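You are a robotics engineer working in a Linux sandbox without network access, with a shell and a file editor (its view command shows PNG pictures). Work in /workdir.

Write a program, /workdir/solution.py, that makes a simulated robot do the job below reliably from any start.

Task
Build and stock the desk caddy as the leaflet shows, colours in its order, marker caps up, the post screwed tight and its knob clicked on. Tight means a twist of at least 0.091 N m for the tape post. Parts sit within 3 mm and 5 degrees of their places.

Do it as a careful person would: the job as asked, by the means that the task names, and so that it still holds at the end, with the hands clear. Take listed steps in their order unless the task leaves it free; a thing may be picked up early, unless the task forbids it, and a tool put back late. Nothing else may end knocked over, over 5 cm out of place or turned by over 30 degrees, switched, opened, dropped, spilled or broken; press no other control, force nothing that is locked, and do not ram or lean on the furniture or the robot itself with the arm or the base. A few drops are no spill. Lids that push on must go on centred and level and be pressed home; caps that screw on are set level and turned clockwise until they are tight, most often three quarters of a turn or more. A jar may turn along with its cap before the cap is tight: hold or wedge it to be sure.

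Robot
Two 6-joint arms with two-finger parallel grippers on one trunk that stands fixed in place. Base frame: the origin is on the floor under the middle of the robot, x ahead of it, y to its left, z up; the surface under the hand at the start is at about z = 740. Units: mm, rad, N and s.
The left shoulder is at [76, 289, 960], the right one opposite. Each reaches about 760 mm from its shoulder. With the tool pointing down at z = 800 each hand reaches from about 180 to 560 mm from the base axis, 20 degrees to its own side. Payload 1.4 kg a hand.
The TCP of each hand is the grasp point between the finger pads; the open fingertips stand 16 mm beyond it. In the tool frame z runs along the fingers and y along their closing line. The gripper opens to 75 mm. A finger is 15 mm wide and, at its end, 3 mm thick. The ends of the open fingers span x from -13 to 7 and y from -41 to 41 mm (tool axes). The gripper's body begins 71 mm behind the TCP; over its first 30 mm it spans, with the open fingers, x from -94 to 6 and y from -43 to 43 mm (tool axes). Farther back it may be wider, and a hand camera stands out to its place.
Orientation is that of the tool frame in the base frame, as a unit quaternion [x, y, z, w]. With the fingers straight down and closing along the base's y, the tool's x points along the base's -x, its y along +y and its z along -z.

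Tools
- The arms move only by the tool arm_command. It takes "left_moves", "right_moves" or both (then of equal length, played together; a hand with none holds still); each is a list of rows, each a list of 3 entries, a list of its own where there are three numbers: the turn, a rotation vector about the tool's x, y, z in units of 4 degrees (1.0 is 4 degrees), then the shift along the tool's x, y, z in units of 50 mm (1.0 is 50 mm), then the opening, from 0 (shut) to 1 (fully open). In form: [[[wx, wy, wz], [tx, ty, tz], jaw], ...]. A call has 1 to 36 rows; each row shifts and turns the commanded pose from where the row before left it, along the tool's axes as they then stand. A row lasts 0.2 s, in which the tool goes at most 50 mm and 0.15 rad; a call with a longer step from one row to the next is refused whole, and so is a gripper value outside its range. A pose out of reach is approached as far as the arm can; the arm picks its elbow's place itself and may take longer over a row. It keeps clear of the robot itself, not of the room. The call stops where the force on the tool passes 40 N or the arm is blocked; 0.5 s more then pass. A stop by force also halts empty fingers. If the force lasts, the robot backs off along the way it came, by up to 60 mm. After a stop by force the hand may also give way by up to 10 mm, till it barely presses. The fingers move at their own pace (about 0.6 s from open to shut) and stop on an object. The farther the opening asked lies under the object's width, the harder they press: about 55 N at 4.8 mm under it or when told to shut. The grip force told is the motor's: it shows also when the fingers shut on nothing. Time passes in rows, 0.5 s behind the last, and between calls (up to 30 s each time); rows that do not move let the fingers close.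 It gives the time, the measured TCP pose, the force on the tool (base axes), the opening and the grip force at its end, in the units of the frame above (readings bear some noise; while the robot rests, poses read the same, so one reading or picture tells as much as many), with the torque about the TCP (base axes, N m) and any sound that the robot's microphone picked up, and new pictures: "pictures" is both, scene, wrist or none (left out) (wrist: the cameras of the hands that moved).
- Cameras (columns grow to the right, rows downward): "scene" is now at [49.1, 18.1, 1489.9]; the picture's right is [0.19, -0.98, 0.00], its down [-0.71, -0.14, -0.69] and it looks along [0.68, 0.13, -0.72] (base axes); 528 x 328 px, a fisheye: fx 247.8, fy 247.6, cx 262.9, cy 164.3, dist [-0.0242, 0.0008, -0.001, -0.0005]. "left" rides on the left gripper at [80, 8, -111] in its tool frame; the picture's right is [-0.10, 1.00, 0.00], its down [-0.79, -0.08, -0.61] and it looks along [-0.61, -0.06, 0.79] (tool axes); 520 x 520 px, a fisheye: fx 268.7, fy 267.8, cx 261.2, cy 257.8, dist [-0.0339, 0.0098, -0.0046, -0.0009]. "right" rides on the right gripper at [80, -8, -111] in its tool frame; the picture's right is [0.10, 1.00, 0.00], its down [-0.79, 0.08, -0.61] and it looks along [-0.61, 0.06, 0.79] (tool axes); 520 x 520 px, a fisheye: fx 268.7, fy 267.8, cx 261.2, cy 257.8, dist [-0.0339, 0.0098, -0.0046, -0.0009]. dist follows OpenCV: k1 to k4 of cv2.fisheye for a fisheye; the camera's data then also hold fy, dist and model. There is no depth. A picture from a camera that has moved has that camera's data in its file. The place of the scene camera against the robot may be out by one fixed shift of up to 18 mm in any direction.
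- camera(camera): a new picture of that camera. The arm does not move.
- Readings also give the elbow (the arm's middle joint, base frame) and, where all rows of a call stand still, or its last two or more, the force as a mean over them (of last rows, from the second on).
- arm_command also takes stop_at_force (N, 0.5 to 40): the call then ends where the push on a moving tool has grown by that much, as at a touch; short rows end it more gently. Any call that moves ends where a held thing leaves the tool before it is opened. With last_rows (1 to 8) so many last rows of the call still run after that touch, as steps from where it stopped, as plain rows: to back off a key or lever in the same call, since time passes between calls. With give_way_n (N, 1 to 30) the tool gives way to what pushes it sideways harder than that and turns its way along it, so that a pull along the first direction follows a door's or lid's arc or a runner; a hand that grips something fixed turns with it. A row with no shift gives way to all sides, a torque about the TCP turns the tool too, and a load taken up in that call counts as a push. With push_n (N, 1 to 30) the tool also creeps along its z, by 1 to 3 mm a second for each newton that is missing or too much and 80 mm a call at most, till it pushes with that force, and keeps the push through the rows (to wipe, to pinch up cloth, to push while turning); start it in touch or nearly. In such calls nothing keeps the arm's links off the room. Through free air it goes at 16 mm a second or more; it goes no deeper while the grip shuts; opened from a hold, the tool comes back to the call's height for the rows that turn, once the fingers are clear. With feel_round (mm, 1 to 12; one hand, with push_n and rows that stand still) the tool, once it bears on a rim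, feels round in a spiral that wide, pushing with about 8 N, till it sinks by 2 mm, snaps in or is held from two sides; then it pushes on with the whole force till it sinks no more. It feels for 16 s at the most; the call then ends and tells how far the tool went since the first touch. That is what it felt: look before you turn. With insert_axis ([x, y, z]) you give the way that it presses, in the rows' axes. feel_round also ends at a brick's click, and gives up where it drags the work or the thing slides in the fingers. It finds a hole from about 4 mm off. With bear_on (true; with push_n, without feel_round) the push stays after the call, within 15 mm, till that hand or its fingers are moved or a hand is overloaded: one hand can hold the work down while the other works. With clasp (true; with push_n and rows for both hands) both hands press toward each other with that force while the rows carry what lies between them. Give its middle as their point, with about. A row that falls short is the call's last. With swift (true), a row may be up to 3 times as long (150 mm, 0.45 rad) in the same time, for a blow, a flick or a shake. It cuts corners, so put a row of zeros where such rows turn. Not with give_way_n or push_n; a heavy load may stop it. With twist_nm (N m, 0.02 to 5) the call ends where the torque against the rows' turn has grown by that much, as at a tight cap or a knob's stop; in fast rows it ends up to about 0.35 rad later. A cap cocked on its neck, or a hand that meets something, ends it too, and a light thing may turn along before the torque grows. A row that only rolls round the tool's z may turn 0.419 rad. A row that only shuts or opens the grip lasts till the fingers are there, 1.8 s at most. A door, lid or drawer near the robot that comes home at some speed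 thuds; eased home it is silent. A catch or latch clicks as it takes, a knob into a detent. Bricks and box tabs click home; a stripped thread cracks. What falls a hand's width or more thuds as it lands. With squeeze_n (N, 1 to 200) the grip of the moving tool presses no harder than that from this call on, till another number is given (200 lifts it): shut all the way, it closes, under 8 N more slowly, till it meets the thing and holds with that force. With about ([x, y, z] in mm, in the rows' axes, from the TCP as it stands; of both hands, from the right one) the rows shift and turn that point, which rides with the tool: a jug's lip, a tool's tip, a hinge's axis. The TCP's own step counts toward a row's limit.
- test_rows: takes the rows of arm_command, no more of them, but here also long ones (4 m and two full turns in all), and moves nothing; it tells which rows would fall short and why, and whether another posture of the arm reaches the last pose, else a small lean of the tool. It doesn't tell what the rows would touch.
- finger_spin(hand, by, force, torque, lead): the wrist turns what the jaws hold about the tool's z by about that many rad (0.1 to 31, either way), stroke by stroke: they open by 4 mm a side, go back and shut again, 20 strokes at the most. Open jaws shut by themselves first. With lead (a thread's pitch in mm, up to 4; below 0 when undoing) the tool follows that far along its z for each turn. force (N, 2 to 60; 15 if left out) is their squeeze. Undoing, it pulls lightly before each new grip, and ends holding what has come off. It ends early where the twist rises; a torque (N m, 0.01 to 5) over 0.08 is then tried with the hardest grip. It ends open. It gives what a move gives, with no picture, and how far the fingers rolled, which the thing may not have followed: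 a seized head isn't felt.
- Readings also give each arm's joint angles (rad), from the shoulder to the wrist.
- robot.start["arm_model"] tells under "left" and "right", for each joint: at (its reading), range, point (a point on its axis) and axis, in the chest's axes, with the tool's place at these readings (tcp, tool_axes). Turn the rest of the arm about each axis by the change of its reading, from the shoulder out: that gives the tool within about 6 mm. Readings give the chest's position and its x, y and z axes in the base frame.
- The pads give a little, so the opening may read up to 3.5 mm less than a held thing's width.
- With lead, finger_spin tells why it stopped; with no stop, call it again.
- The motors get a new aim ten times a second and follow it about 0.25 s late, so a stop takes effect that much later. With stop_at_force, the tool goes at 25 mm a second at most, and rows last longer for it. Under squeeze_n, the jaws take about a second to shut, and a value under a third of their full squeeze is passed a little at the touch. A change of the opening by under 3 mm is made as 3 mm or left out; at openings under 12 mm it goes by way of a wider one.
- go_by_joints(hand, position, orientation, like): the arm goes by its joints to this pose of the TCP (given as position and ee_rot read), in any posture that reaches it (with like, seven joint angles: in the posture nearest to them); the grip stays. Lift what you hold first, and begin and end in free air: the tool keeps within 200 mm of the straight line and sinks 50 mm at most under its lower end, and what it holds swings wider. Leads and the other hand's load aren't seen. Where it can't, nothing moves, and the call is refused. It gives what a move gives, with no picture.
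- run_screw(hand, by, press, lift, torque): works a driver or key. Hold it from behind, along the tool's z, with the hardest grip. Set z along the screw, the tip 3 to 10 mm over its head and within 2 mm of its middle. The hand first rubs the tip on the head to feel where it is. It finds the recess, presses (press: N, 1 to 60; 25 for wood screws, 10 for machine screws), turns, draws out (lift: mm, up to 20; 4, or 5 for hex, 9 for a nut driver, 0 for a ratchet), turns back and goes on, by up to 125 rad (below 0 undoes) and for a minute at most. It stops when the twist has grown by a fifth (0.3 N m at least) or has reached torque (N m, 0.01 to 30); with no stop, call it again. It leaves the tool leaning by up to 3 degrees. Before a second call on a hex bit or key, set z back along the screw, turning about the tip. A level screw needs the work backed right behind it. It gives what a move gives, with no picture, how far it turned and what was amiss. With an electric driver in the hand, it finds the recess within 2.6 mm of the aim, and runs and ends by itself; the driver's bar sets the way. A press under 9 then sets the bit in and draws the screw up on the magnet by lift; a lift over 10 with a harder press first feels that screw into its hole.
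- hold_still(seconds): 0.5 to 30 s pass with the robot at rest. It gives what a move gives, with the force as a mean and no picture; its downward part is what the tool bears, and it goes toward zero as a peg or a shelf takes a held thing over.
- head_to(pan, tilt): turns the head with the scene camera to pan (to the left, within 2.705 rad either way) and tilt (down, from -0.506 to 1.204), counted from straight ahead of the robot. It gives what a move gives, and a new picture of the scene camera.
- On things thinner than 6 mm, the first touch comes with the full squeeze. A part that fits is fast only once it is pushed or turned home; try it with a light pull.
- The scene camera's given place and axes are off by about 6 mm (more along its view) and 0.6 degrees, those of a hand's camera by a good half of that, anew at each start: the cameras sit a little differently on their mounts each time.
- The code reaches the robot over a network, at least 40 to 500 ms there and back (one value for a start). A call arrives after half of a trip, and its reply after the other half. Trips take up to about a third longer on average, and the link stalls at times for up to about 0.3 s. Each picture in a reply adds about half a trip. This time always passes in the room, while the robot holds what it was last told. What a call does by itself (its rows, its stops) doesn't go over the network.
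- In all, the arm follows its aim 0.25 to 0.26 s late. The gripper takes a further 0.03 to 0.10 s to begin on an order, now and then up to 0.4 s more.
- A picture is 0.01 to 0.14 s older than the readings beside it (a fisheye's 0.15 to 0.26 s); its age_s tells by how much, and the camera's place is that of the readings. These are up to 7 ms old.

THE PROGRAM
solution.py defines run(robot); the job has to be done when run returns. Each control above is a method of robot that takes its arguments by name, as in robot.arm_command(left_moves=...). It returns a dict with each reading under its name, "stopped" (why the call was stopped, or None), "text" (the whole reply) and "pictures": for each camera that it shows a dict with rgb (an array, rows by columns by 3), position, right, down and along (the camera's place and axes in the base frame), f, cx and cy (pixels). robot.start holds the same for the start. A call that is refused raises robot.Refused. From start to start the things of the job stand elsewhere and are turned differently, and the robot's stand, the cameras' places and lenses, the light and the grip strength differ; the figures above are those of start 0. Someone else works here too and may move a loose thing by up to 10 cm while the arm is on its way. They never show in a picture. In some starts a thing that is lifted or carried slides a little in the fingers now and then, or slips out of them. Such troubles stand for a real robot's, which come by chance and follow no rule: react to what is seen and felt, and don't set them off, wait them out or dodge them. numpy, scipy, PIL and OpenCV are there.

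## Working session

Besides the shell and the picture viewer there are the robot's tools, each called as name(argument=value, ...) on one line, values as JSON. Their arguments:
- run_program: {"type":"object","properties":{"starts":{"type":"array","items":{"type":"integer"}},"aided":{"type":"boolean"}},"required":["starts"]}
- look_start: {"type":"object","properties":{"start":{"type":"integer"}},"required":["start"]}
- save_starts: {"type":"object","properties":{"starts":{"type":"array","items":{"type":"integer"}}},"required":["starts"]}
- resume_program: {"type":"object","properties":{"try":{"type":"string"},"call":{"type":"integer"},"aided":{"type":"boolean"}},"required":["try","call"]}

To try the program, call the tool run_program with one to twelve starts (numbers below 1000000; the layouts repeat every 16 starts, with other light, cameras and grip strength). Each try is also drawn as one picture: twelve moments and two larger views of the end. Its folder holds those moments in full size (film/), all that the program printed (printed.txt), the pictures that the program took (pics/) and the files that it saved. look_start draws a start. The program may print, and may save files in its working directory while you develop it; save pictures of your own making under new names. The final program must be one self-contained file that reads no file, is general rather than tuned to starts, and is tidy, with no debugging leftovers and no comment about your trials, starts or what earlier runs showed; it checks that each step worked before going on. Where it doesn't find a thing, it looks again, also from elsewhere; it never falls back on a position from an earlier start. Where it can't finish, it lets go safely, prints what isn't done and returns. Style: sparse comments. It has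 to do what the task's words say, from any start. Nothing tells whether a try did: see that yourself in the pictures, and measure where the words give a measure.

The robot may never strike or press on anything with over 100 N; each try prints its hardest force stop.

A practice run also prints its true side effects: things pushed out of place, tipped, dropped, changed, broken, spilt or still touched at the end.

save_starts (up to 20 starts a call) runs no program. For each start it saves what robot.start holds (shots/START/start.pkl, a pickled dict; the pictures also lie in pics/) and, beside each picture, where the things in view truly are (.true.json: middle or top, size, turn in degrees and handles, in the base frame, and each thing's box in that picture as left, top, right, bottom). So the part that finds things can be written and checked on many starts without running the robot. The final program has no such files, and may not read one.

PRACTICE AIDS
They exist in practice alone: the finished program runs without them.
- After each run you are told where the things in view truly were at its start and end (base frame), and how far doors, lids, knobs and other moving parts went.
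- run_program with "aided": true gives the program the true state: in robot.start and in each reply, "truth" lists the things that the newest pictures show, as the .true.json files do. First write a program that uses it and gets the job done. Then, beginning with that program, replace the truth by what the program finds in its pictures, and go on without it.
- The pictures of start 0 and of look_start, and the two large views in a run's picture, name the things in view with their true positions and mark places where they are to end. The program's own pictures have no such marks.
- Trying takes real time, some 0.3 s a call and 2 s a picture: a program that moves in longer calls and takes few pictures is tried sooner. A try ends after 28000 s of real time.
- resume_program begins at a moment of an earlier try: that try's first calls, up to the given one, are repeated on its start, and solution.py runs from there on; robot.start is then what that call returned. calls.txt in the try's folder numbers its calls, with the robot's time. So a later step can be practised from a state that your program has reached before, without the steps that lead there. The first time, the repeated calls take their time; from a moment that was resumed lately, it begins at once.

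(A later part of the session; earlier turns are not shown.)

```bash
cd /workdir && cat dev/src/j_lookout.py && cat dev/src/b_parts.py
```

```text
# ---------------------------------------------------------------- keeping track of things

SURVEY = (((340, 430, 960), 10, 0, 0), ((470, 400, 960), -15, 22, 10), ((440, 170, 990), 15, 20, -10), ((330, 170, 950), -35, 0, 0))
LANDMARKS = ("leaflet", "base", "long rack", "cross rack", "marker rack", "plate")
LOOKOUTS = grid((300, 520), (-420, -140, 140, 420), [TABLE])
IN_RACK = loose(0.5, 0.1, 0.5, 0.3)
RACKS = {
    "long wall": ("long rack", "teal", grid([0], LONG_RACK, [RACK_FLOOR]), (11.3, "y")),
    "cross wall": ("cross rack", "cream", grid([0], CROSS_RACK, [RACK_FLOOR]), (11.0, "xy")),
    "marker": ("marker rack", PALETTES["marker"], grid(MARKER_RACK, [0], [RACK_FLOOR]), (30.3, "xy")),
}


class Site(namedtuple("Site", "parent local entries", defaults=[()])):
    """A place for a thing, on another or on the table. Its entries are the heights over it at which the thing
    has to find its way in, each with the directions in which the fit is close."""

    @property
    def top(self):
        return self.entries[0][0] if self.entries else 0.0

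    def pose(self):
        return self.local if self.parent is None else self.parent.pose() @ self.local

    def axes(self):
        return (np.eye(4) if self.parent is None else self.parent.pose()) @ frame(self.local[:3, 3])

    def off_by(self, offsets):
        """The poses of a thing that is off this place by some motions, given in upright axes."""
        return self.axes() @ offsets @ frame(R=self.local[:3, :3])

    def offset(self, thing):
        return inverse(self.axes()) @ thing.pose() @ frame(R=self.local[:3, :3].T)

    def raised(self, height):
        return Site(self.parent, shifted(self.local, height * Z), [(entry - height, way) for entry, way in self.entries])

    def turned(self, symmetry):
        return self._replace(local=self.local @ symmetry)

    def error(self, thing):
        """How far a thing is from here, in mm and degrees."""
        offsets = inverse(self.pose() @ SYMMETRIES[thing.kind]) @ thing.pose()
        offset = offsets[np.argmax(offsets[:, 0, 0])]
        tilt = angle_between(offset[:3, 2], Z) if len(offsets) > 2 else norm(rotvec(offset[:3, :3]))
        return norm(apply(offset, thing.shape.centre) - thing.shape.centre), tilt / DEG

    def holds(self, thing, mm=3.0, degrees=5.0):
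        return thing.known and np.all(np.less(self.error(thing), (mm, degrees)))


def seen(thing):
    """Whether the last picture shows a thing beyond doubt. Shade hides colours, but a groove has the edges of a wall."""
    match = thing.match
    if (match is None or match.share < 0.2) and any(seen(part) and part.match.count > 40 for part in thing.family()[1:]):
        return True
    return match is not None and match.fits and (match.colour > 0.08 or match.edges > 0.6 and thing.kind != "long wall")


class Lookout(Rig):
    def __init__(self, robot):
        super().__init__(robot)
        add, self.berths = self.world.add, {}
        for kind, colour in (("leaflet", "white"), ("base", "wood"), ("plate", "wood"), ("post", "wood"), ("knob", "teal"),
                             *[("memo", PALETTES["memo"])] * 2, *[("roll", PALETTES["roll"] + ("grey",))] * 4):
            add(kind, colour)
        for kind, (rack, colour, places, entry) in RACKS.items():
            rack = add(rack, "grey")
            self.berths[kind] = [Site(rack, frame(place) @ turn, [entry]) for place in places for turn in SPINS[::12 if kind == "long wall" else 24]]
            for place in places:
                add(kind, colour, rack, frame(place), IN_RACK)
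        self.base, rack = self.things("base")[0], self.things("long rack")[0]
        self.berths["cross wall"] += [Site(rack, frame(place), [(11.3, "y")]) for place in grid((-50, 50), LONG_RACK, [RACK_FLOOR])]

    def things(self, kind, colour=None):
        return [thing for thing in self.world.things if thing.kind == kind and colour in (None, thing.colour)]

    def look(self, arm=None):
        picture = super().look(arm)
        for thing in self.world.things:
            if thing.parent is None and thing.match and thing.match.share > 0.7:
                thing.misses = 0 if thing.match.fits or thing.match.colour > 0.3 else thing.misses + 1
                if thing.misses: note("    miss", thing, thing.match, thing.misses, "far", norm(thing.centre() - picture.eye))  #D
        return picture

    def survey(self):
        """Finds all things; gives the pictures taken."""
        for arm in self.arms:
            self.step_aside(arm)
        pictures = [self.look()]
        self.find_missing(pictures, LANDMARKS)
        self.world.look(pictures[0])
        self.mind_wall()
        for arm in self.arms:
            for view, arm.jaw in zip(SURVEY, (FULL_OPENING, 35, 35, FULL_OPENING)):
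                self.travel(arm, tool_pose(arm.side, *view))
                pictures.append(self.look(arm))
            self.step_aside(arm)
        if not self.find_missing(pictures, USUAL_RESTS):
            pictures += [picture for point in LOOKOUTS for picture in self.inspect(point, 1)]
            if not self.find_missing(pictures, USUAL_RESTS):
                raise Trouble("not found: " + ", ".join(thing.kind for thing in self.world.things if not thing.known))
        self.mind_wall()
        for wall in self.things("long wall"):
            self.read_slots(wall, pictures)
        search = Search(self.world, pictures)
        for kind, colours in PALETTES.items():
            search.name_colours(self.things(kind), colours)
        return pictures

    def mind_wall(self):
        """The leaflet's stand backs on the wall of the room."""
        leaflet = self.things("leaflet")[0]
        self.world.back_wall = leaflet.pose()[0, 3] + LEAFLET_DEPTH if leaflet.known else WORK_AREA[1][0] - 150

    def read_slots(self, wall, pictures):
        if not Search(self.world, pictures).face_right(wall):
            Search(self.world, pictures + self.inspect(wall.centre(), 4)).face_right(wall)

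    def find_missing(self, pictures, kinds):
        search = Search(self.world, pictures)
        for kind in sorted(kinds, key=(LANDMARKS + ("memo", "knob", "post", "roll")).index):
            if not all(thing.known for thing in self.things(kind)):
                search.find(self.things(kind))
                note("find", kind, np.array(search.last) * 100)  #D
        return all(thing.known for thing in self.world.things)

    def read_leaflet(self, pictures):
        """The order of the colours of each kind."""
        leaflet = self.things("leaflet")[0]
        for _ in range(3):
            search = Search(self.world, pictures)
            readings = {kind: search.read_order(leaflet, DRAWN[kind], colours) for kind, colours in PALETTES.items()}
            note("leaflet", readings)  #D
            if min(clearness for _, clearness in readings.values()) > 0.1:
                return {kind: order for kind, (order, _) in readings.items()}
            pictures = pictures + self.inspect(apply(leaflet.pose() @ LEAFLET_PLANE, (20, 90, 0)))
        raise Trouble("the leaflet can't be read")

    def keep_track(self):
        """Follows up loose things that no longer show where they were."""
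        self.look()
        for thing in self.world.present():
            if thing.parent is None and thing.misses >= 2:
                thing.loosen(loose(4, 0, 0, 3))
                self.inspect(thing.centre(), 1)
                note("check", thing, thing.match)  #D
                if not seen(thing):
                    try:
                        self.find_again(thing)
                    except Trouble:
                        thing.known, thing.misses = True, -1000

    def views(self, point, count, way=np.zeros(3)):
        """Free hands, and poses in which their cameras see a place from different sides, or along some way past the other hand."""
        turns = np.array([tool_pose(1, (0, 0, 0), yaw, lean) for yaw in range(-180, 180, 20) for lean in (0, 20, 40)])
        options = []
        for arm in self.arms:
            if not arm.held:
                eye = arm.camera.local[:3, 3]
                tools = np.concatenate([shifted(turns, point - turns[:, :3, :3] @ (eye + far * unit((-0.3, 0, 0.95)))) for far in (270, 340)])
                eases, qs = ease(arm, tools)
                use = np.flatnonzero((eases > 0.1) & (tools[:, 2, 3] > TABLE + 140) & (arm.mishaps_at(tools) == 0))
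                gaps = Obstacles(arm, other_arm=way.any()).gaps(qs[use], hand_solids(FULL_OPENING)) if len(use) else []
                for i in use[np.greater(gaps, 20)]:
                    sight = point - apply(tools[i], eye)
                    merit = eases[i] - norm(sight) / 150 + 5 * abs(unit(sight) @ way) + 3 * in_view(arm, tools[i], point)
                    options.append((merit, arm, tools[i], unit(sight)))
        chosen = []
        for _ in range(count if options else 0):
            chosen.append(max(options, key=lambda o: o[0] + 3 * min((norm(o[3] - c[3]) for c in chosen), default=0)))
        return sorted([view[1:3] for view in chosen], key=lambda view: view[0].side)

    def inspect(self, point, count=3):
        pictures = []
        for arm, tool in self.views(point, count):
            arm.jaw = FULL_OPENING
            self.travel(arm, tool)
            pictures.append(self.look(arm))
        return pictures

    def find_again(self, thing, sites=()):
        """Looks for a thing that is not where it was: first near there, then all over the table."""
        last = np.append(thing.centre()[:2], TABLE + 20)
        stuck = [site.raised(height).pose() for site in sites for height in np.arange(site.top, 0, -10)]
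        stuck += [shifted(thing.pose(), (TABLE + height - thing.lowest()) * Z) for height in range(0, 81, 8)]
        sites = [*sites, *self.berths.get(thing.kind, [])]
        pictures, thing.known = [], False
        for points, area in (([last], (last[:2] - 150, last[:2] + 150)), (LOOKOUTS, WORK_AREA)):
            for point in points:
                pictures += self.inspect(point, 3 if len(points) == 1 else 1)
            for arm in self.arms:
                self.step_aside(arm)
            pictures.append(self.look())
            search = Search(self.world, pictures)
            search.find_fallen(thing, area, [site.pose() for site in sites if site.parent.known], stuck)
            note("find again", thing, np.array(search.last), thing.known and thing.pose()[:3])  #D
            if thing.known:
                if thing.kind == "long wall":
                    self.read_slots(thing, pictures)
                for site in sites:
                    if site.holds(thing):
                        thing.put(site.parent, site.local, loose(1, 1.5, 1.5, 1.5))
                return
        raise Trouble(f"the {thing} is nowhere to be seen")
# ---------------------------------------------------------------- parts

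TABLE = 740.0
BASE_TOP, GROOVE_FLOOR, GROOVE_X, GROOVE_Y, STUD_X = 13.5, 7.5, -37.3, 25.0, 106.5
WALL_TOP, SLOTS = 56.8, (-81.7, -52.6, -23.6, 81.7)
HOLES = (-32.0, 0.0, 32.0)
RACK_FLOOR, LONG_RACK, CROSS_RACK, MARKER_RACK = 4.0, (-21, 21), (-57, -19, 19, 57), (-46, 0, 46)
POST_RADIUS, POST_LENGTH, POST_FOOT, KNOB_RADIUS = 13.2, 67.0, 1.8, 18.6
ROLL_HEIGHT, MARKER_RADIUS = 15.0, 6.45
LEAFLET_SIZE, LEAFLET_LEAN, LEAFLET_DEPTH = (427.0, 304.0), 29.5 * DEG, 192.0
PALETTES = {"roll": ("black", "orange", "purple", "white"), "memo": ("pink", "yellow"), "marker": ("blue", "green", "red")}
# Where the leaflet's panels draw the parts of a kind, in the order of their places on the caddy.
DRAWN = {
    "roll": [[(-21.8, 131.7), (-21.8, 146.7), (79.8, 135.3), (79.8, 150)]],
    "memo": [[(18.8, 66.3), (26.8, 64.7)], [(116.8, 46.3), (127.2, 46.3)]],
    "marker": [[(-64.5, 62.3), (-55.8, 61.3), (-47.2, 59.7)], [(36.8, 69.7), (46.5, 68), (55.5, 66)]],
}
UPRIGHT = (X, Z, -Y)
FULL_OPENING = 75.0
DECK_CORNER, MAST = (165, 430, 860), (-50, 0)
DECK = Solid(corners((-100, -DECK_CORNER[1], TABLE), DECK_CORNER))
CAMERA_SOLIDS = [Solid(corners((70, -22, -134), (104, 22, -99))), Solid(rod((-15, 0, -116), (85, 0, -116), 12))]


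def base_shape():
    shape = Shape().box((-141, -48, 0), (141, 48, BASE_TOP))
    for y in (-GROOVE_Y, GROOVE_Y):
        shape.prism(rectangle((GROOVE_X - 94.1, y - 3.1), (GROOVE_X + 94.1, y + 3.1)), 0, BASE_TOP, hole=True)
    shape.lathe([(3, BASE_TOP), (3, 23), (0.8, 26)], STUD_X)
    return shape.paint(grid(np.linspace(-132, 132, 12), (-40, -10, 10, 40), [BASE_TOP]), Z)


def long_wall_shape():
    outline, top = [(-93.5, 0), (93.5, 0), (93.5, WALL_TOP)], WALL_TOP
    for x in SLOTS[::-1]:
        outline += [(x + 4.5, top), (x + 3, top - 1.5), (x + 3, 31.6), (x - 3, 31.6), (x - 3, top - 1.5), (x - 4.5, top)]
    shape = Shape().prism(outline + [(-93.5, top)], -2.5, 2.5, UPRIGHT).fill(corners((-93.5, -2.5, 0), (93.5, 2.5, 31.6)))
    for a, b in zip((-96.5,) + SLOTS, SLOTS + (96.5,)):
        shape.fill(corners((a + 3, -2.5, 30), (b - 3, 2.5, top)))
    for side in (-1, 1):
        shape.paint(grid((-88, -67, -38, -8, 15, 40, 67, 88), [2.5 * side], (22, 45)), side * Y)
    return shape.paint(grid((-67, -38, -8, 15, 40, 67), [0], [top]), Z)


def cross_wall_shape():
    arch = [(39 * np.cos(a), 51.4 + 14.4 * np.sin(a)) for a in np.linspace(0, np.pi, 19)]
    outline = [(-39, 0)]
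    for x in (-GROOVE_Y, GROOVE_Y):
        outline += [(x - 3.05, 0), (x - 3.05, 26), (x + 3.05, 26), (x + 3.05, 0)]
    shape = Shape().prism(outline + [(39, 0)] + arch, -2.5, 2.5, UPRIGHT)
    shape.fill([(x, y, z) for x, z in arch[::2] + [(-39, 26), (39, 26)] for y in (-2.5, 2.5)])
    for a, b in ((-39, -28.05), (-21.95, 21.95), (28.05, 39)):
        shape.fill(corners((a, -2.5, 0), (b, 2.5, 28)))
    for side in (-1, 1):
        shape.paint(grid((-30, -10, 10, 30), [2.5 * side], (36, 52)), side * Y)
    return shape.paint(np.array([(x, 0, z) for x, z in arch[5:14:2]]), Z)


def rack_shape(x, y, z, grooves=(), reach=0.0):
    shape = Shape().box((-x, -y, 0), (x, y, z))
    for at in grooves:
        shape.prism(rectangle((-reach, at - 3), (reach, at + 3)), 0, z, hole=True)
    top = np.r_[grid(np.linspace(5 - x, x - 5, 6), (5 - y, y - 5), [z]), grid((5 - x, x - 5), np.linspace(5 - y, y - 5, 5), [z])]
    return shape.paint(top, Z)


def plate_shape():
    half = [(21.5, 0), (21.5, 6.3), (27.7, 6.3), (27.7, 16)]
    shape = Shape().prism(half + [(-y, z) for y, z in half[::-1]], -49.5, 49.5, (Y, Z, X))
    shape.fill(corners((-49.5, -27.7, 6.3), (49.5, 27.7, 16))).fill(corners((-49.5, -21.5, 0), (49.5, 21.5, 7)))
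    for x in HOLES:
        shape.circle(7.2, 16, 1, x, hole=True).circle(7.2, 0, -1, x, hole=True)
    shape.paint(grid((-43, -16, 16, 43), (-14, 14), [0]), -Z)
    return shape.paint(np.r_[grid((-43, -21, 0, 21, 43), (-21, 21), [16]), grid((-16, 16), [0], [16])], Z)


def post_shape():
    r, h = POST_RADIUS, POST_LENGTH
    shape = Shape().lathe([(r - 0.5, POST_FOOT), (r, POST_FOOT + 0.5), (r, h - 3), (r - 2.3, h)]).fill(rod(0 * Z, 3 * Z, 6))
    shape.circle(r - 0.5, POST_FOOT, -1).circle(r - 2.3, h, 1)
    shape.lathe([(3.9, h), (3.9, h + 9), (2.9, h + 10.2)]).circle(2.9, h + 10.2, 1)
    for z in (8, 24, 40, 54):
        shape.paint(r * spokes(10) + z * Z, spokes(10))
    return shape


def knob_shape():
    r = KNOB_RADIUS
    shape = Shape().lathe([(r - 0.4, 0), (r, 0.8), (r, 10.5), (14.9, 17.4), (5.9, 19.6)])
    shape.circle(r - 0.4, 0, -1).circle(4.1, 0, -1, hole=True).circle(14.9, 17.4, 1)
    return shape.paint(9 * spokes(8) + 19 * Z, Z).paint(11 * spokes(8), -Z).paint(r * spokes(8) + 6 * Z, spokes(8))


def roll_shape():
    shape = Shape().cylinder(21, 0, ROLL_HEIGHT).circle(14.4, ROLL_HEIGHT, 1, hole=True)
    return shape.paint(18.8 * spokes(16) + ROLL_HEIGHT * Z, Z).paint(21 * spokes(16) + 7.5 * Z, spokes(16))


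def memo_shape():
    shape = Shape().box((-10.35, -20.8, 0), (10.35, 20.8, 77.8)).paint(grid((-5, 5), (-15, 0, 15), [77.8]), Z)
    for side in (-1, 1):
        shape.paint(grid([10.35 * side], (-14, 14), (10, 40, 68)), side * X)
        shape.paint(grid([0], [20.8 * side], (10, 40, 68)), side * Y)
    return shape


def marker_shape():
    r = MARKER_RADIUS
    shape = Shape().lathe([(r - 0.8, 0), (r, 1), (r, 119.3), (r - 1, 122.3)]).circle(r - 0.8, 0, -1).circle(r - 1, 122.3, 1)
    for z in (44.3, 76.6, 83.3):
        shape.circle(r, z, 0)
    for z in (52, 68, 92, 102, 112):
        shape.paint(r * spokes(10) + z * Z, spokes(10))
    return shape


def leaflet_shape():
    (w, h), (across, up, out) = LEAFLET_SIZE, LEAFLET_PLANE[:3, :3].T
    shape = Shape().prism(rectangle((-w / 2, 0), (w / 2, h)), -0.1, 0, (across, up, out))
    shape.fill(apply(LEAFLET_PLANE, corners((-w / 2, 0, -4), (w / 2, h, 0)))).fill(corners((2, -w / 2, 0), (LEAFLET_DEPTH, w / 2, 3)))
    shape.fill(np.r_[apply(LEAFLET_PLANE, grid((-w / 3, w / 3), (0, h), [-2])), grid([LEAFLET_DEPTH], (-w / 3, w / 3), [0])])
    return shape.paint(apply(LEAFLET_PLANE, grid(np.linspace(5 - w / 2, w / 2 - 5, 9), np.linspace(5, h - 5, 6), [0])), out)


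def finger_shape(side):
    """One finger of the shut hand, in the tool's axes."""
    inner, outer = [(5.3, 0, 16), (7, 0, -2), (6.4, 3.4, -53)], [(6.2, 2.7, 16), (6.2, 7.6, -11.4), (6.5, 22.7, -48.6)]
    back = [(-3.2, 0, 16), (-15.4, 0, 3.3), (-37.3, 1.5, -21.2)]
    inner, outer, back = (np.array(P, float) * (1, side, 1) for P in (inner, outer, back))
    shape = Shape()
    for P, normal in ((outer, side * Y), (back, -side * Y), (inner, -side * Y)):
        for a, b in zip(P, P[1:]):
            shape.line(a, b, normal, normal if P is back else X)
    shape.line(inner[0], outer[0], X, X, 1.0)
    shape.fill(np.r_[inner[:2], outer[:2], back[:2], np.array([(-3.2, 2.7, 16), (7, 0, -11), (-28, 0, -11), (-28, 6, -11)]) * (1, side, 1)])
    root = [(7, 0, -2), (6.2, 7.6, -11.4), (-28, 0, -11), (-28, 6, -11), (6.5, 4, -60), (6.5, 25, -60), (6.5, 22.7, -48.6), (-70, 4, -60),
            (-62, 25, -60), (-60, 3, -47), (-60, 12, -47)]
    shape.fill(np.array(root) * (1, side, 1))
    return shape.fill(corners((-96, 3 * side, -72), (5, 26 * side, -55)))


def palm_shape():
    shape = Shape().fill(corners((-96, -44, -84), (7, 44, -61))).fill(rod((-44, 0, -80), (-44, 0, -200), 32))
    shape.solids += CAMERA_SOLIDS
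    return shape.fill(corners((-96, -18, -104), (-70, 18, -80)))


LEAFLET_PLANE = frame(R=rot(Y, LEAFLET_LEAN) @ np.array([-Y, Z, -X]).T)
SHAPES = {
    "base": base_shape(), "long wall": long_wall_shape(), "cross wall": cross_wall_shape(), "plate": plate_shape(),
    "post": post_shape(), "knob": knob_shape(), "roll": roll_shape(), "memo": memo_shape(), "marker": marker_shape(),
    "long rack": rack_shape(103, 38, 15.3, LONG_RACK, 94), "cross rack": rack_shape(48.2, 74.2, 15, CROSS_RACK, 39.5),
    "marker rack": rack_shape(69.5, 21.8, 34.3),
    "leaflet": leaflet_shape(), "left finger": finger_shape(-1), "right finger": finger_shape(1), "palm": palm_shape(),
}


def resting(kind, up, period):
    """The pose of a part that rests on the table at the origin with one of its axes up, and the turns to try."""
    shape = SHAPES[kind]
    R = np.eye(3) if up[2] > 0.5 else rot(X, np.pi) if up[2] < -0.5 else rot(np.cross(up, Z), np.pi / 2)
    place = -R @ shape.centre * (1, 1, 0) + (TABLE - (shape.points @ R[2]).min()) * Z
    return frame(place, R), np.arange(0, period + 1e-6, (6 if shape.radius > 80 else 12) * DEG)


USUAL_RESTS = {
    "leaflet": [(frame((0, 0, TABLE)), np.arange(-30, 31, 5) * DEG)], "base": [resting("base", Z, 2 * np.pi)],
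    "post": [resting("post", X, 2 * np.pi), resting("post", Z, 0)], "knob": [resting("knob", Z, 0)], "roll": [resting("roll", Z, 0)],
    **{kind: [resting(kind, Z, np.pi)] for kind in ("long rack", "cross rack", "marker rack", "plate", "memo")},
}
OTHER_RESTS = {
    "long wall": [resting("long wall", Y, 2 * np.pi), resting("long wall", Z, np.pi)],
    "cross wall": [resting("cross wall", Y, 2 * np.pi), resting("cross wall", Z, np.pi)],
    "plate": [resting("plate", -Z, np.pi), resting("plate", Y, 2 * np.pi)], "marker": [resting("marker", X, 2 * np.pi)],
    "knob": [resting("knob", X, 2 * np.pi), resting("knob", -Z, 0)],
    "roll": [resting("roll", X, np.pi)], "memo": [resting("memo", up, np.pi) for up in (X, Y)],
}
```

```bash
cd /workdir && cat dev/src/k_handler.py
```

```text
# ---------------------------------------------------------------- taking, carrying and setting down

SQUEEZE = {"long wall": 200, "cross wall": 200, "plate": 30, "post": 200, "knob": 200, "roll": 15, "memo": 15, "marker": 40}
SPARE, LEEWAY, OVER, HOVER = 12.0, {"memo": 2, "marker": 2, "post": 4}, 4.0, 14.0
WAYS, ROCKING = {"x": np.array([1, 0.35, 0]), "y": np.array([0.35, 1, 0]), "xy": np.array([1, 1, 0])}, {"plate": 4 * DEG}
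GRIP_PLAY = np.array([1, 0.15, 1, 0.25 * DEG, 1.5 * DEG, 0.25 * DEG])
SLIDING = GRIP_PLAY * (1, 0, 1, 0, 1, 0)
Plan = namedtuple("Plan", "score grasp arm thing stopover takes", defaults=[None, None])


def circling(radii):
    return np.resize(spokes(8), (len(radii), 3)) * radii[:, None]


class Handler(Lookout):
    def lift_of(self, thing):
        """How far a thing has to be lifted to be free."""
        P = Obstacles(self.arms[0], [thing], other_arm=False).points
        around = cKDTree(apply(thing.pose(), thing.shape.skin)[:, :2]).query(P[:, :2], distance_upper_bound=3)[0] < 3
        return 28 + np.clip(P[around, 2].max(initial=0) - thing.lowest(), 0, 80)

    def source(self, arm, thing):
        return Station(arm, thing, thing.pose(), self.lift_of(thing))

    def target(self, arm, thing, site):
        return Station(arm, thing, site.pose(), site.top + OVER + HOVER, SPARE)

    def free_spots(self, thing):
        """Handy spots on the table with room for a thing, the best first."""
        obstacles = Obstacles(self.arms[0], thing.family(), other_arm=False).points
        spots = grid(np.arange(270, 520, 30), np.arange(-440, 441, 40))
        room = cKDTree(obstacles[obstacles[:, 2] < TABLE + 100, :2]).query(spots)[0] - thing.shape.radius
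        merit = np.minimum(room, 70) - 0.2 * np.abs(np.min([norm(spots - shoulder(side)[:2]) for side in (1, -1)], 0) - 320)
        merit[room < 20] = -np.inf
        for _ in range(8):
            if merit.max() > -np.inf:
                spot = spots[np.argmax(merit)]
                merit[norm(spots - spot) < 90] = -np.inf
                yield spot

    def stopovers(self, thing):
        """Free places where a thing can stand to be taken anew."""
        if thing.kind in RACKS:
            others = cKDTree(np.concatenate([apply(t.pose(), t.shape.skin) for t in self.world.things if t.kind in RACKS and t is not thing]))
            return [site for site in self.berths[thing.kind] if others.query(apply(site.pose(), thing.shape.skin))[0].min() > 10]
        return [Site(None, flat(*spot, 0, turn) @ rest) for spot in self.free_spots(thing) for rest, turns in USUAL_RESTS[thing.kind]
                for turn in np.arange(0, max(turns[-1] - 0.01, 0.01), np.pi / 4)]

    def plans(self, things, site):
        """Ways to get one of some like things to a site, the plainest first: in one go, by a stopover, from hand to hand."""
        kind, loaded = things[0].kind, [arm for arm in self.arms if arm.held in things]
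        targets = {arm: self.target(arm, things[0], site) for arm in self.arms}
        sources = [self.source(arm, thing) for arm, thing in product(self.arms, () if loaded else things)]
        direct = [Plan(*best_grasp([source, targets[source.arm]], GRASPS[kind]), source.arm, source.thing) for source in sources]
        yield [plan for plan in direct if plan.score > 0.6]
        ends = {arm: target.priced(GRASPS[kind]) for arm, target in targets.items()}
        least = 0.6 + max((plan.score for plan in direct), default=-np.inf)
        for grasps in (GRASPS[kind], GRASPS[kind] + AWKWARD[kind]):
            starts = [(arm, arm.held, [self.hold_of(arm)]) for arm in loaded] + [(s.arm, s.thing, s.priced(grasps)) for s in sources]
            yield [plan for start in starts for plan in self.detours(*start, site, ends, least)]
            yield direct
        yield self.handovers(starts, ends)
        ways_on = [s for s in self.stopovers(things[0])[:12] if self.onward(things[0], s, ends) > -np.inf]
        yield self.handovers(starts, {arm: sum((self.target(arm, things[0], s).priced(GRASPS[kind]) for s in ways_on), []) for arm in self.arms})

    def handovers(self, starts, takes):
        meetings = [(arm, thing, best_meeting(arm, thing, grasps, self.other(arm), takes[self.other(arm)])) for arm, thing, grasps in starts]
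        return [Plan(meeting.score, meeting.given, arm, thing, None, takes[self.other(arm)]) for arm, thing, meeting in meetings if meeting]

    @staticmethod
    def onward(thing, stopover, ends, beat=-np.inf):
        """How well a thing can be taken from a stopover with one of the grasps that suit its site."""
        return max(best_grasp([Station(arm, thing, stopover.pose(), 28 + stopover.top)], grasps, beat)[0] for arm, grasps in ends.items())

    def plan(self, things, site):
        for plans in self.plans(things, site):
            if any(plan.grasp for plan in plans):
                return max(plans, key=lambda plan: plan.score)
        things[0].known = any(arm.held is things[0] for arm in self.arms)
        self.forget_mishaps()
        raise Trouble(f"no hand can bring the {things[0]}")

    def detours(self, arm, thing, grasps, site, ends, least):
        """Ever better plans that lead to a stopover from where the thing can go on with some least score."""
        best, hope = -np.inf, max((1 - grasp.cost for takes in ends.values() for grasp in takes), default=-np.inf)
        stopovers = self.stopovers(thing) if grasps and hope > least else []
        ways = [norm(s.pose()[:2, 3] - [thing.pose()[:2, 3], site.pose()[:2, 3]]).sum() / 600 for s in stopovers]
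        for way, stopover in sorted(zip(ways, stopovers), key=lambda pair: pair[0]):
            score, grasp = best_grasp([self.target(arm, thing, stopover)], grasps, best + way - hope)
            onward = self.onward(thing, stopover, ends, max(least, best + way - score)) if grasp else -np.inf
            if onward > least and score + onward - way > best:
                best = score + onward - way
                yield Plan(best, grasp, arm, thing, stopover)

    def hold_of(self, arm):
        return arm.grasp._replace(tool=inverse(arm.held.local), slack=3.5, cost=0.0)

    def fetch(self, things, site, afresh):
        """Gets one of some like things into a hand so that it can go to a site; gives the hand, and the site turned to suit it."""
        for attempt in range(6):
            for arm in self.arms:
                reach = arm.held in things and (attempt or not afresh) and self.target(arm, arm.held, site).reach(self.hold_of(arm))
                if reach:
                    return arm, site.turned(reach.symmetry)
            _, grasp, arm, thing, stopover, takes = plan = self.plan(things, site)
            note("plan", thing, arm.name, plan.score, "lean", np.degrees(np.arccos(-grasp.tool[2, 2])), grasp.tool[:3, 3], stopover and stopover.pose()[:3, 3], "HANDOVER" * bool(takes))  #D
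            if not arm.held:
                self.pick(arm, thing, grasp)
            if takes:
                self.hand_over(arm, takes)
            reach = stopover and self.target(arm, thing, stopover).reach(self.hold_of(arm))
            if reach:
                self.lower(arm, stopover.turned(reach.symmetry))
                self.release(arm, stopover.turned(reach.symmetry))
        raise Trouble(f"the {things[0]} can't be had the right way")

    def hand_over(self, giver, grasps):
        """Passes a thing to the other hand, which takes it with one of some grasps."""
        thing, taker = giver.held, self.other(giver)
        meeting = best_meeting(giver, thing, [self.hold_of(giver)], taker, grasps)
        if not meeting:
            raise Trouble(f"the {thing} can't be passed on")
        self.travel(giver, meeting.pose @ inverse(thing.local))
        self.loosen_grip(giver, 2)
        self.watch_load(giver, self.look(giver))
        thing.local, taker.jaw = thing.local @ meeting.symmetry, meeting.taken.opening
        tool = thing.pose() @ meeting.taken.tool
        self.travel(taker, tool @ frame(-BACK_OFF * Z), alone=False)
        self.grab(taker, thing, meeting.taken, -tool[:3, 2], 0.2)
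        giver.held = None
        self.set_jaw(giver, giver.grasp.opening)
        self.line(giver, giver.pose() @ frame(-BACK_OFF * Z), 8)
        self.loosen_grip(taker, 3)
        self.watch_load(taker, self.look(taker))
        note("  taken", thing.match, "width", taker.width, twist(thing.local @ meeting.taken.tool) / loose(1, 1, 1, 1))  #D

    def sight(self, arm, thing, spread):
        """Checks in a new picture where a thing is."""
        root = thing.root()
        root.loosen(spread)
        picture = self.look(arm)
        for body, wider in ((root, loose(10, 1, 0, 8)), (thing, loose(2, 2, 4, 2)))[:1 + (thing.kind in GRASPS)]:
            if not seen(thing):
                self.world.seek(picture, body, wider)
        note("  sight", thing, thing.match)  #D
        if not seen(thing):
            lost = thing if seen(root) else root
            lost.known = root.parent is not None
            raise Trouble(f"the {lost} is not where it was")
        return picture

    def watch_load(self, arm, picture):
        """Finds a held thing anew if it has slid in the fingers."""
        thing, before = arm.held, arm.held.local
        for scale in (3, 10):
            if thing.match and not thing.match.fits:
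                self.world.seek(picture, thing, scale * SLIDING + 2 * GRIP_PLAY, PAD, 0.85)
                note("  seek load", scale, thing.match, twist(thing.local @ inverse(before)) / loose(1, 1, 1, 1))  #D
        slide = twist(thing.local @ inverse(before))
        if norm(slide[:3]) > 5 or norm(slide[3:]) > 6 * DEG:
            raise Trouble(f"the {thing} has slid in the fingers")

    def second_look(self, arm):
        """Shows a held thing to the other hand: a turn between the pads is seen far better from the side."""
        thing, before = arm.held, arm.held.local
        self.travel(arm, tool_pose(arm.side, *SHOWING))
        for viewer, tool in self.views(thing.centre(), 1, arm.pose()[:3, 1]):
            viewer.jaw = FULL_OPENING
            self.travel(viewer, tool, alone=False)
            thing.loosen(4 * SLIDING, PAD)
            picture = self.look(viewer)
            if not seen(thing):
                self.world.seek(picture, thing, 12 * SLIDING, PAD)
            note("  second look", thing.match, twist(thing.local @ inverse(before)) / loose(1, 1, 1, 1))  #D

    def pick(self, arm, thing, grasp):
        lift, reach = self.lift_of(thing), self.source(arm, thing).reach(grasp)
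        thing.local, arm.jaw = thing.local @ reach.symmetry, grasp.opening
        self.travel(arm, shifted(reach.tool, lift * Z))
        self.grab(arm, thing, grasp, Z, 1)
        self.line(arm, shifted(arm.pose(), lift * Z), 8)
        self.loosen_grip(arm, 4 if grasp.skew.any() else 1.5)
        self.watch_load(arm, self.look(arm))
        note("  held", thing.match, "width", arm.width, twist(thing.local @ grasp.tool) / loose(1, 1, 1, 1))  #D

    def grab(self, arm, thing, grasp, away, doubt):
        """Closes in on a thing by sight, against a direction, and grips it."""
        self.sight(arm, thing, doubt * loose(4, 0.5, 0, 3))
        self.line(arm, shifted(thing.pose() @ before_shutting(grasp), 12 * away), 8)
        self.sight(arm, thing, loose(0.7, 0.3, 0, 0.3))
        self.settle(arm, thing.pose() @ before_shutting(grasp))
        note("  at grasp", twist(inverse(thing.pose() @ grasp.tool) @ arm.pose()) / loose(1, 1, 1, 1))  #D
        self.shut_on(arm, thing, grasp)
        local = inverse(arm.pose()) @ thing.pose() @ before_shutting(grasp) @ inverse(grasp.tool)
        pad = apply(local, apply(grasp.tool, PAD))
        local = shifted(turned(local, np.cross(local[:3, :3] @ grasp.tool[:3, 1], Y), pad), -pad[1] * Y)
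        thing.root().loosen(loose(2, 0, 0, 1.5))
        thing.put(arm, local, np.zeros(6))
        arm.held, arm.grasp = thing, grasp

    def shut_on(self, arm, thing, grasp):
        self.set_jaw(arm, 0, SQUEEZE[thing.kind])
        note("  width", arm.width, "grip", arm.grip)  #D
        if not -4.2 < arm.width - grasp.width < 2.5:
            self.set_jaw(arm, grasp.opening)
            thing.known = thing.root().parent is not None
            raise Trouble(f"the {thing} is not in the grip")

    def loosen_grip(self, arm, scale):
        """Allows for a held thing having slid and turned between the pads."""
        arm.held.loosen(scale * GRIP_PLAY, PAD)

    def guide(self, arm, site, offsets):
        """Moves the held thing through poses that are given as offsets from its site."""
        if not self.trace(arm, site.off_by(np.array(offsets)) @ inverse(arm.held.local), free=False):
            raise Trouble(f"the {arm.held} has met something")

    def approach(self, arm, site, offset):
        """Brings the held thing to a pose over its site, by sight."""
        thing = arm.held
        self.travel(arm, site.off_by(shifted(offset, HOVER * Z)) @ inverse(thing.local))
        for scale in (1, 0.15):
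            self.loosen_grip(arm, 2 * scale)
            self.watch_load(arm, self.sight(arm, site.parent, scale * loose(4, 1, 0.1, 3)) if site.parent else self.look(arm))
            note("  approach", thing.match, twist(inverse(offset) @ site.offset(arm.held)) / loose(1, 1, 1, 1), "grip", twist(thing.local @ arm.grasp.tool) / loose(1, 1, 1, 1))  #D
            self.line(arm, site.off_by(offset) @ inverse(thing.local), 6)
        note("  ready", twist(inverse(offset) @ site.offset(arm.held)) / loose(1, 1, 1, 1))  #D

    def report(self, arm, site, tag):  #D
        note("  " + tag, twist(site.offset(arm.held)) / loose(1, 1, 1, 1), "force", arm.force)  #D

    def descend(self, arm, site, height):
        """Takes the held thing straight down to a height over its site, in stages, and wiggles it where it sticks."""
        now = site.offset(arm.held)[2, 3]
        for stage in np.array_split(np.append(np.arange(now - 4, height, -4), height), int(abs(now - height) / 22) + 1):
            wiggles = [circling(radius * np.sin(np.linspace(0.3, np.pi, 17))) + stage[-1] * Z for radius in (1.2, 2)]
            for offsets in [np.outer(stage, Z), *wiggles]:
                self.guide(arm, site, [frame(offset) for offset in offsets])
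                note("  stage", stage[-1], site.offset(arm.held)[:3, 3], arm.force)  #D
                if site.offset(arm.held)[2, 3] < max(stage[-1], 0) + 5:
                    break
            else:
                raise Trouble(f"the {arm.held} is held up")

    def enter(self, arm, site, entry, way, stance=np.eye(4), point=np.zeros(3)):
        """Lowers a point of the held thing past a height, circling so that it finds its way; each try sets in at another spot."""
        def height():
            return (apply(site.offset(arm.held), point) - apply(stance, point))[2]
        swing, top = np.sin(np.linspace(0.3, np.pi, 17)), min(height(), entry + 2)
        for k in range(14):
            if height() < entry - min(4, entry / 2):
                return
            offsets = WAYS[way] * (0.9 * np.sqrt(k) * spin(2, 2.4 * k) @ X + circling(min(1.3 + 0.2 * k, 2.6) * swing))
            tilts = -WAYS[way][[1, 0, 2]] * circling(ROCKING.get(arm.held.kind, 0) * (k > 0) * swing)
            poses = shifted(np.array([turned(stance, tilt, point) for tilt in tilts]), offsets + np.outer(np.linspace(top, entry - 8, 17), Z))
            self.guide(arm, site, np.r_[poses[[0, 0] * (k > 0)], poses])
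            note("  entry", entry, apply(site.offset(arm.held), point) - apply(stance, point), arm.force)  #D
            top = max(height(), entry) + 2.5
        raise Trouble(f"the {arm.held} does not go in")

    def lower(self, arm, site, press=3.5):
        """Takes the held thing to a site and lowers it in."""
        self.approach(arm, site, frame((site.top + OVER) * Z))
        for entry, way in site.entries:
            if site.offset(arm.held)[2, 3] > entry + 7:
                self.descend(arm, site, entry + 2)
            self.enter(arm, site, entry, way)
        self.descend(arm, site, -press)
        self.report(arm, site, "down")  #D

    def check_seat(self, arm, site):
        if site.parent:
            site.parent.loosen(loose(3, 0, 0, 1.5))
        self.loosen_grip(arm, 1.5)
        self.watch_load(arm, self.look(arm))
        self.report(arm, site, "seen")  #D
        if not site.holds(arm.held, 7, 5) or arm.held.match and not arm.held.match.fits and self.attempt < 4:
            raise Trouble(f"the {arm.held} does not sit right")

    def release(self, arm, site):
        thing = arm.held
        self.relax(arm)
        arm.held = None
        thing.put(site.parent, site.local, loose(1, 1.5, 1, 1) if site.parent else loose(1, 0.15, 0.1, 1))
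        thing.root().loosen(loose(2, 0, 0, 1))
        self.set_jaw(arm, min(FULL_OPENING, arm.grasp.width + SPARE))
        self.line(arm, shifted(arm.pose(), 40 * Z), 8)
        try:
            self.sight(arm, thing, loose(0.5, 0, 0, 0.3))
        except Trouble:
            thing.known = False
            raise
        note("  released", twist(inverse(site.pose()) @ thing.pose()) / loose(1, 1, 1, 1))  #D

    def recover(self):
        """Takes the hands out of touch with whatever they were working on."""
        for arm in self.arms:
            if arm.pose()[2, 3] < TABLE + 210 and not self.is_aside(arm):
                self.relax(arm)
                if not arm.held and not arm.jaw:
                    self.set_jaw(arm, min(FULL_OPENING, arm.width + 15))
                low = arm.held.lowest() if arm.held else arm.pose()[2, 3] - 16
                tools = np.array([shifted(arm.pose(), h * Z) for h in np.arange(0, max(TABLE + 100 - low, 20), 6)])
                self.trace(arm, tools[:1 + np.cumprod(ease(arm, tools[1:])[0] > -0.15).sum()], free=False)

    def let_go(self, arm, neatly):
        """Sets a held thing down wherever there is room."""
        for site in self.stopovers(arm.held) if neatly else ():
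            reach = self.target(arm, arm.held, site).reach(self.hold_of(arm))
            if reach:
                self.lower(arm, site.turned(reach.symmetry))
                return self.release(arm, site.turned(reach.symmetry))
        self.lay_down(arm)

    def lay_down(self, arm):
        """Lowers a held thing, turned as it is, to the table at a free spot."""
        thing = arm.held
        for spot in self.free_spots(thing):
            for turn in SPINS[::3]:
                pose = turn @ thing.pose()
                P = apply(pose, thing.shape.points)
                pose = shifted(pose, np.append(spot - P[:, :2].mean(0), TABLE + 2 - P[:, 2].min()))
                tool = pose @ inverse(thing.local)
                eases, qs = ease(arm, np.array([tool, shifted(tool, 40 * Z)]))
                if eases.min() > 0 and Obstacles(arm, other_arm=False).gaps(qs, hand_solids(FULL_OPENING)).min() > 0:
                    self.travel(arm, shifted(tool, 40 * Z))
                    self.line(arm, tool, 6, free=False)
                    arm.held, thing.parent, thing.local, thing.known = None, None, pose, False
                    self.set_jaw(arm, FULL_OPENING)
                    return self.line(arm, shifted(tool, 40 * Z), 8)
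        raise Trouble(f"there is no place for the {thing}")
```

```bash
cd /workdir && cat dev/src/l_job.py; ls dev
```

```text
# ---------------------------------------------------------------- the job

PLATE_X, PLATE_Z = GROOVE_X + (SLOTS[2] + SLOTS[3]) / 2, GROOVE_FLOOR + WALL_TOP - 6.3
POST_Z, THREAD = BASE_TOP - POST_FOOT, 4.3
Step = namedtuple("Step", "kind colour site insert slide", defaults=[0.0])
ATTEMPTS, FELT_HOME = 13, ("long wall", "knob")


class Job(Handler):
    def __init__(self, robot):
        super().__init__(robot)
        self.steps, self.placed = [], {}
        self.screwed, self.home = 0.0, set()

    def run(self):
        try:
            self.prepare()
            checkpoint(self, 0)  #D
            self.build()
        except (Trouble, self.robot.Refused) as trouble:
            print("Giving up:", trouble)
        self.stand_clear()
        undone = [" ".join(filter(None, step[1::-1])) for i, step in enumerate(self.steps) if i not in self.placed]
        print("Not done: " + (", ".join(undone) or "everything") if undone or not self.steps else "The caddy is built and stocked.")

    def prepare(self):
        if self.steps: return  #D
        self.steps = self.list_steps(self.insist(self.read_leaflet, self.insist(self.survey)))

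    def build(self):
        for _ in range(3):
            for i in range(len(self.steps)):
                if i not in self.placed:
                    self.insist(self.take_step, i)
                    checkpoint(self, i + 1)  #D
            self.insist(self.check_caddy)
            if len(self.placed) == len(self.steps):
                return

    def insist(self, task, *arguments):
        self.forget_mishaps()
        for self.attempt in range(ATTEMPTS):
            try:
                if self.attempt:
                    self.recover()
                return task(*arguments)
            except Trouble as trouble:
                note("TROUBLE", trouble)  #D
                self.note_mishap()
                if self.attempt == ATTEMPTS - 1:
                    raise

    def stand_clear(self):
        def clear(arm):
            self.recover()
            if arm.held:
                self.let_go(arm, self.attempt < 2)
            self.step_aside(arm)
        for arm in self.arms:
            try:
                self.insist(clear, arm)
            except (Trouble, self.robot.Refused) as trouble:
                print(f"The {arm.name} hand is not clear:", trouble)

    def take_step(self, i):
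        step = self.steps[i]
        things = [thing for thing in self.things(step.kind, step.colour) if thing not in self.placed.values()]
        for arm in self.arms:
            if arm.held:
                with suppress(Trouble):
                    self.second_look(arm)
            if arm.held and self.attempt == 8:
                self.lay_down(arm)
        if not any(arm.held for arm in self.arms):
            self.keep_track()
        for thing in [self.base] + [t.root() for t in things] + things:
            if not thing.known:
                self.find_again(thing, [step.site] * (thing in things))
        there = [thing for thing in things if thing.parent is self.base and step.site.holds(thing, 3 + LEEWAY.get(step.kind, 0))]
        thing = there[0] if there and (step.kind not in FELT_HOME or there[0] in self.home) else self.install(step, things)
        if step.kind == "post":
            self.screw_tight(thing)
        self.placed[i] = thing

    def install(self, step, things):
        arm, site = self.fetch(things, step.site.raised(step.slide), afresh=self.attempt % 3 == 2)
        thing = arm.held
        self.home.discard(thing)
        step.insert(arm, site)
        self.home.add(thing)
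        site = site.raised(-step.slide)
        self.release(arm, site)
        if not site.holds(thing, 3 + LEEWAY.get(thing.kind, 0)):
            raise Trouble(f"the {thing} does not sit right")
        return thing

    def check_caddy(self):
        """Looks at the caddy from several sides; what no view bears out counts as not placed."""
        doubts = {}
        for arm, tool in self.views(self.base.centre() + 40 * Z, 3):
            self.travel(arm, tool)
            self.sight(arm, self.base, loose(3, 0, 0, 2))
            for i, thing in self.placed.items():
                if thing.match and thing.match.share > 0.3:
                    doubts[i] = doubts.get(i, True) and not thing.match.fits
            note("final", *[f"{thing.kind[:4]}:{thing.match.edges:.2f}/{thing.match.share:.1f}" for thing in self.placed.values() if thing.match])  #D
        note("doubts", [str(self.placed[i]) for i in doubts if doubts[i]])  #D
        for i in doubts:
            if doubts[i]:
                self.placed.pop(i).known = False
        note("errors", *[np.array(self.steps[i].site.error(thing)) for i, thing in self.placed.items()])  #D

    def corner_first(self, arm, site):
        """Sets one corner of a long wall into its groove, slides it to the end and lets the rest follow."""
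        end = -np.sign(apply(inverse(arm.held.local), arm.camera.local[:3, 3])[0])
        depth, corner = site.top, 93.5 * end * X

        def cornered(inward, aside, height, tilt):
            return shifted(turned(np.eye(4), end * tilt * DEG * Y, corner), (-end * inward, aside, height))
        self.approach(arm, site, cornered(5, 0, depth + OVER, 3.5))
        # The camera sees the wall edge-on and tells its height poorly, so the corner feels for the base beside the groove.
        aside = -9 * np.sign(site.local[1, 3])
        self.guide(arm, site, [cornered(5, aside * t, depth + OVER, 3.5) for t in (0.4, 0.8, 1)]
                   + [cornered(5, aside, depth + height, 3.5) for height in np.linspace(OVER, -7, 10)])
        error = (apply(site.offset(arm.held), corner) - corner)[2] - depth
        note("  touch", error, arm.force)  #D
        arm.held.local = shifted(arm.held.local, -error * arm.pose()[2, :3])
        self.guide(arm, site, [cornered(5, aside * t, depth + height, 3.5) for t, height in ((1, 0), (1, 3), (0.6, 3), (0.3, 3), (0.1, 3), (0, 2.5))])
        self.enter(arm, site, depth, "y", cornered(5, 0, 0, 3.5), corner)
        self.guide(arm, site, [cornered(inward, 0, -0.5, 3.5) for inward in np.linspace(4, -3.5, 7)]
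                   + [cornered(-3.5 + 2.5 * t, 0.8 * np.sin(8 * np.pi * t), -3 * t, 3.5 * (1 - t)) for t in np.linspace(0, 1, 25)])
        self.report(arm, site, "level")  #D
        if site.offset(arm.held)[2, 3] > 2:
            raise Trouble("the long wall is not down in its groove")
        self.check_seat(arm, site)

    def straight_in(self, arm, site):
        self.lower(arm, site)
        self.check_seat(arm, site)

    def let_slide(self, arm, site):
        """For a thing whose seat lies too deep for the fingers: it slides the last bit down the post or between the walls."""
        self.lower(arm, site, 2)
        self.line(arm, site.pose() @ inverse(arm.held.local), free=False)

    def click_on(self, arm, site):
        self.sounds = ""
        self.lower(arm, site, -2)
        q = arm.angles()
        for newtons in range(6, 48, 4):
            pressed = self.follow(arm, [q, q], False, newtons)
            self.report(arm, site, f"press {newtons}")  #D
            if "snap" in self.sounds or "click" in self.sounds:
                return
            if not pressed:
                break
        raise Trouble("the knob has not clicked")

    def stroke(self, arm, post, grasp, tools, piece, newtons, limit):
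        """Grips the post, turns it till the twist passes a limit, lets go and turns back; gives the twists on the way."""
        foot, twists = post.pose()[:3, 3], []
        self.sync(arm)
        self.settle(arm, shifted(tools[0], foot))
        self.shut_on(arm, post, grasp)
        foot = np.append(foot[:2], (arm.pose() @ inverse(grasp.tool))[2, 3])
        self.trace(arm, shifted(tools[[0, 0]], foot), False, newtons)
        for i in range(1, len(tools), piece):
            self.trace(arm, shifted(tools[i:i + piece], foot), False, newtons)
            twists.append(arm.torque[2])
            aside = (apply(arm.pose(), PAD) - foot) * (1, 1, 0)
            if twists[-1] > limit or norm(aside) > 6:
                break
        note("  twists", np.array(twists) * 100, "aside", aside, "force", arm.force)  #D
        self.screwed -= rotvec(tools[:i + piece][-1, :3, :3] @ tools[0, :3, :3].T)[2]
        self.relax(arm)
        self.set_jaw(arm, grasp.opening)
        self.trace(arm, shifted(tools[:i + piece][::-1], foot + aside))
        post.loosen(loose(0.1, 0.7, 0.1, 0))
        self.base.loosen(loose(0, 0, 0, 5), foot)
        self.sight(arm, self.base, loose(3, 0, 0, 1))
        return twists

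    def screw_tight(self, post):
        """Turns the post till two strokes running meet a firm twist. Pressing down keeps the base from turning along."""
        arm, grasp, tools = best_arc(self.arms, post)
        note("arc", arm.name, "lean", np.degrees(np.arccos(-grasp.tool[2, 2])), len(tools))  #D
        arm.jaw = grasp.opening
        self.travel(arm, shifted(tools[0], post.pose()[:3, 3] + 32 * Z))
        self.sight(arm, self.base, loose(2, 0, 0, 1))
        free, firm = [0.08] * 3, 0
        for _ in range(60):
            limit = np.median(free) + 0.22
            before = yaw_of(self.base.pose())  #D
            twists = self.stroke(arm, post, grasp, tools, *((1, 15) if self.screwed > 600 * DEG else (3, 4)), limit)
            note("  post", post.local[:3, 3], "base", self.base.pose()[:3, 3], "dragged", wrap(before - yaw_of(self.base.pose())) / DEG, "screwed", self.screwed / DEG)  #D
            free += twists[:-3]
            firm = firm + 1 if twists[-1] > limit and (not firm or len(twists) < 4) else 0
            if firm == 2 and self.screwed > 270 * DEG:
                return self.line(arm, shifted(arm.pose(), 40 * Z), 8)
            if firm == 2:
                while self.screwed > -90 * DEG:
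                    self.stroke(arm, post, grasp, tools[::-1], len(tools), 2, np.inf)
                self.screwed = 0.0
                raise Trouble("the post was cocked")
        raise Trouble("the post does not get tight")

    def list_steps(self, order):
        def at(x, y, z, *entries, yaw=0.0):
            return Site(self.base, flat(x, y, z, yaw), entries)
        far_first = sorted((GROOVE_Y, -GROOVE_Y), key=lambda y: -apply(self.base.pose(), y * Y)[0])
        steps = [Step("long wall", None, at(GROOVE_X, y, GROOVE_FLOOR, (BASE_TOP - GROOVE_FLOOR, "y")), self.corner_first) for y in far_first]
        steps += [Step("cross wall", None, at(GROOVE_X + x, 0, BASE_TOP, (50.8, "x"), (25.6, "y"), yaw=np.pi / 2), self.straight_in) for x in SLOTS]
        steps.append(Step("plate", None, at(PLATE_X, 0, PLATE_Z, (21.3, "x"), (6.3, "y")), self.straight_in))
        steps.append(Step("post", None, at(STUD_X, 0, POST_Z + THREAD, (10, "xy")), self.straight_in))
        for i, colour in enumerate(order["roll"]):
            z = BASE_TOP + i * ROLL_HEIGHT
            steps.append(Step("roll", colour, at(STUD_X, 0, z, (POST_Z + POST_LENGTH - z, "xy")), *[(self.straight_in,), (self.let_slide, ROLL_HEIGHT)][i == 0]))
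        steps.append(Step("knob", None, at(STUD_X, 0, POST_Z + POST_LENGTH, (10.5, "xy")), self.click_on))
        for colour, a, b in zip(order["memo"], SLOTS, SLOTS[1:]):
            steps.append(Step("memo", colour, at(GROOVE_X + (a + b) / 2, 0, BASE_TOP, (65.8, "x"), (50.8, "y")), self.let_slide, 16.0))
        return steps + [Step("marker", colour, at(PLATE_X + x, 0, BASE_TOP, (60.5, "xy")), self.straight_in) for colour, x in zip(order["marker"], HOLES)]
__pycache__
_e.py
_t.py
b1.py
ba.py
build.py
d1.py
d2.py
d3.py
d4.py
d5.py
d6.py
d7.py
d8.py
d9.py
dry.py
dry16.sh
dv.py
e1.py
ed.py
ent.py
explib.py
f1.py
f2.py
f3.py
f4.py
f5.py
fan.py
fing.py
fitshape.py
full.py
harness.sh
k2.py
k3.py
k4.py
k5.py
k6.py
k7.py
k8.py
kfit.py
kin.py
kn.py
kp.py
l1.py
lib.py
m1.py
m2.py
m3.py
m4.py
m5.py
m6.py
mk.py
old
old_geom.py
ov.py
plot.py
pv.py
pw.py
run16.sh
s1.py
s2.py
s3.py
s4.py
s5.py
s6.py
sc.py
sc2.py
sc3.py
sc4.py
shake.py
shp.py
slides.py
src
st.py
st2.py
st3.py
st4.py
t1.py
t2.py
t3.py
t4.py
t5.py
t6.py
tr.sh
truth.py
util.py
w1.py
z.py
z2.py
```

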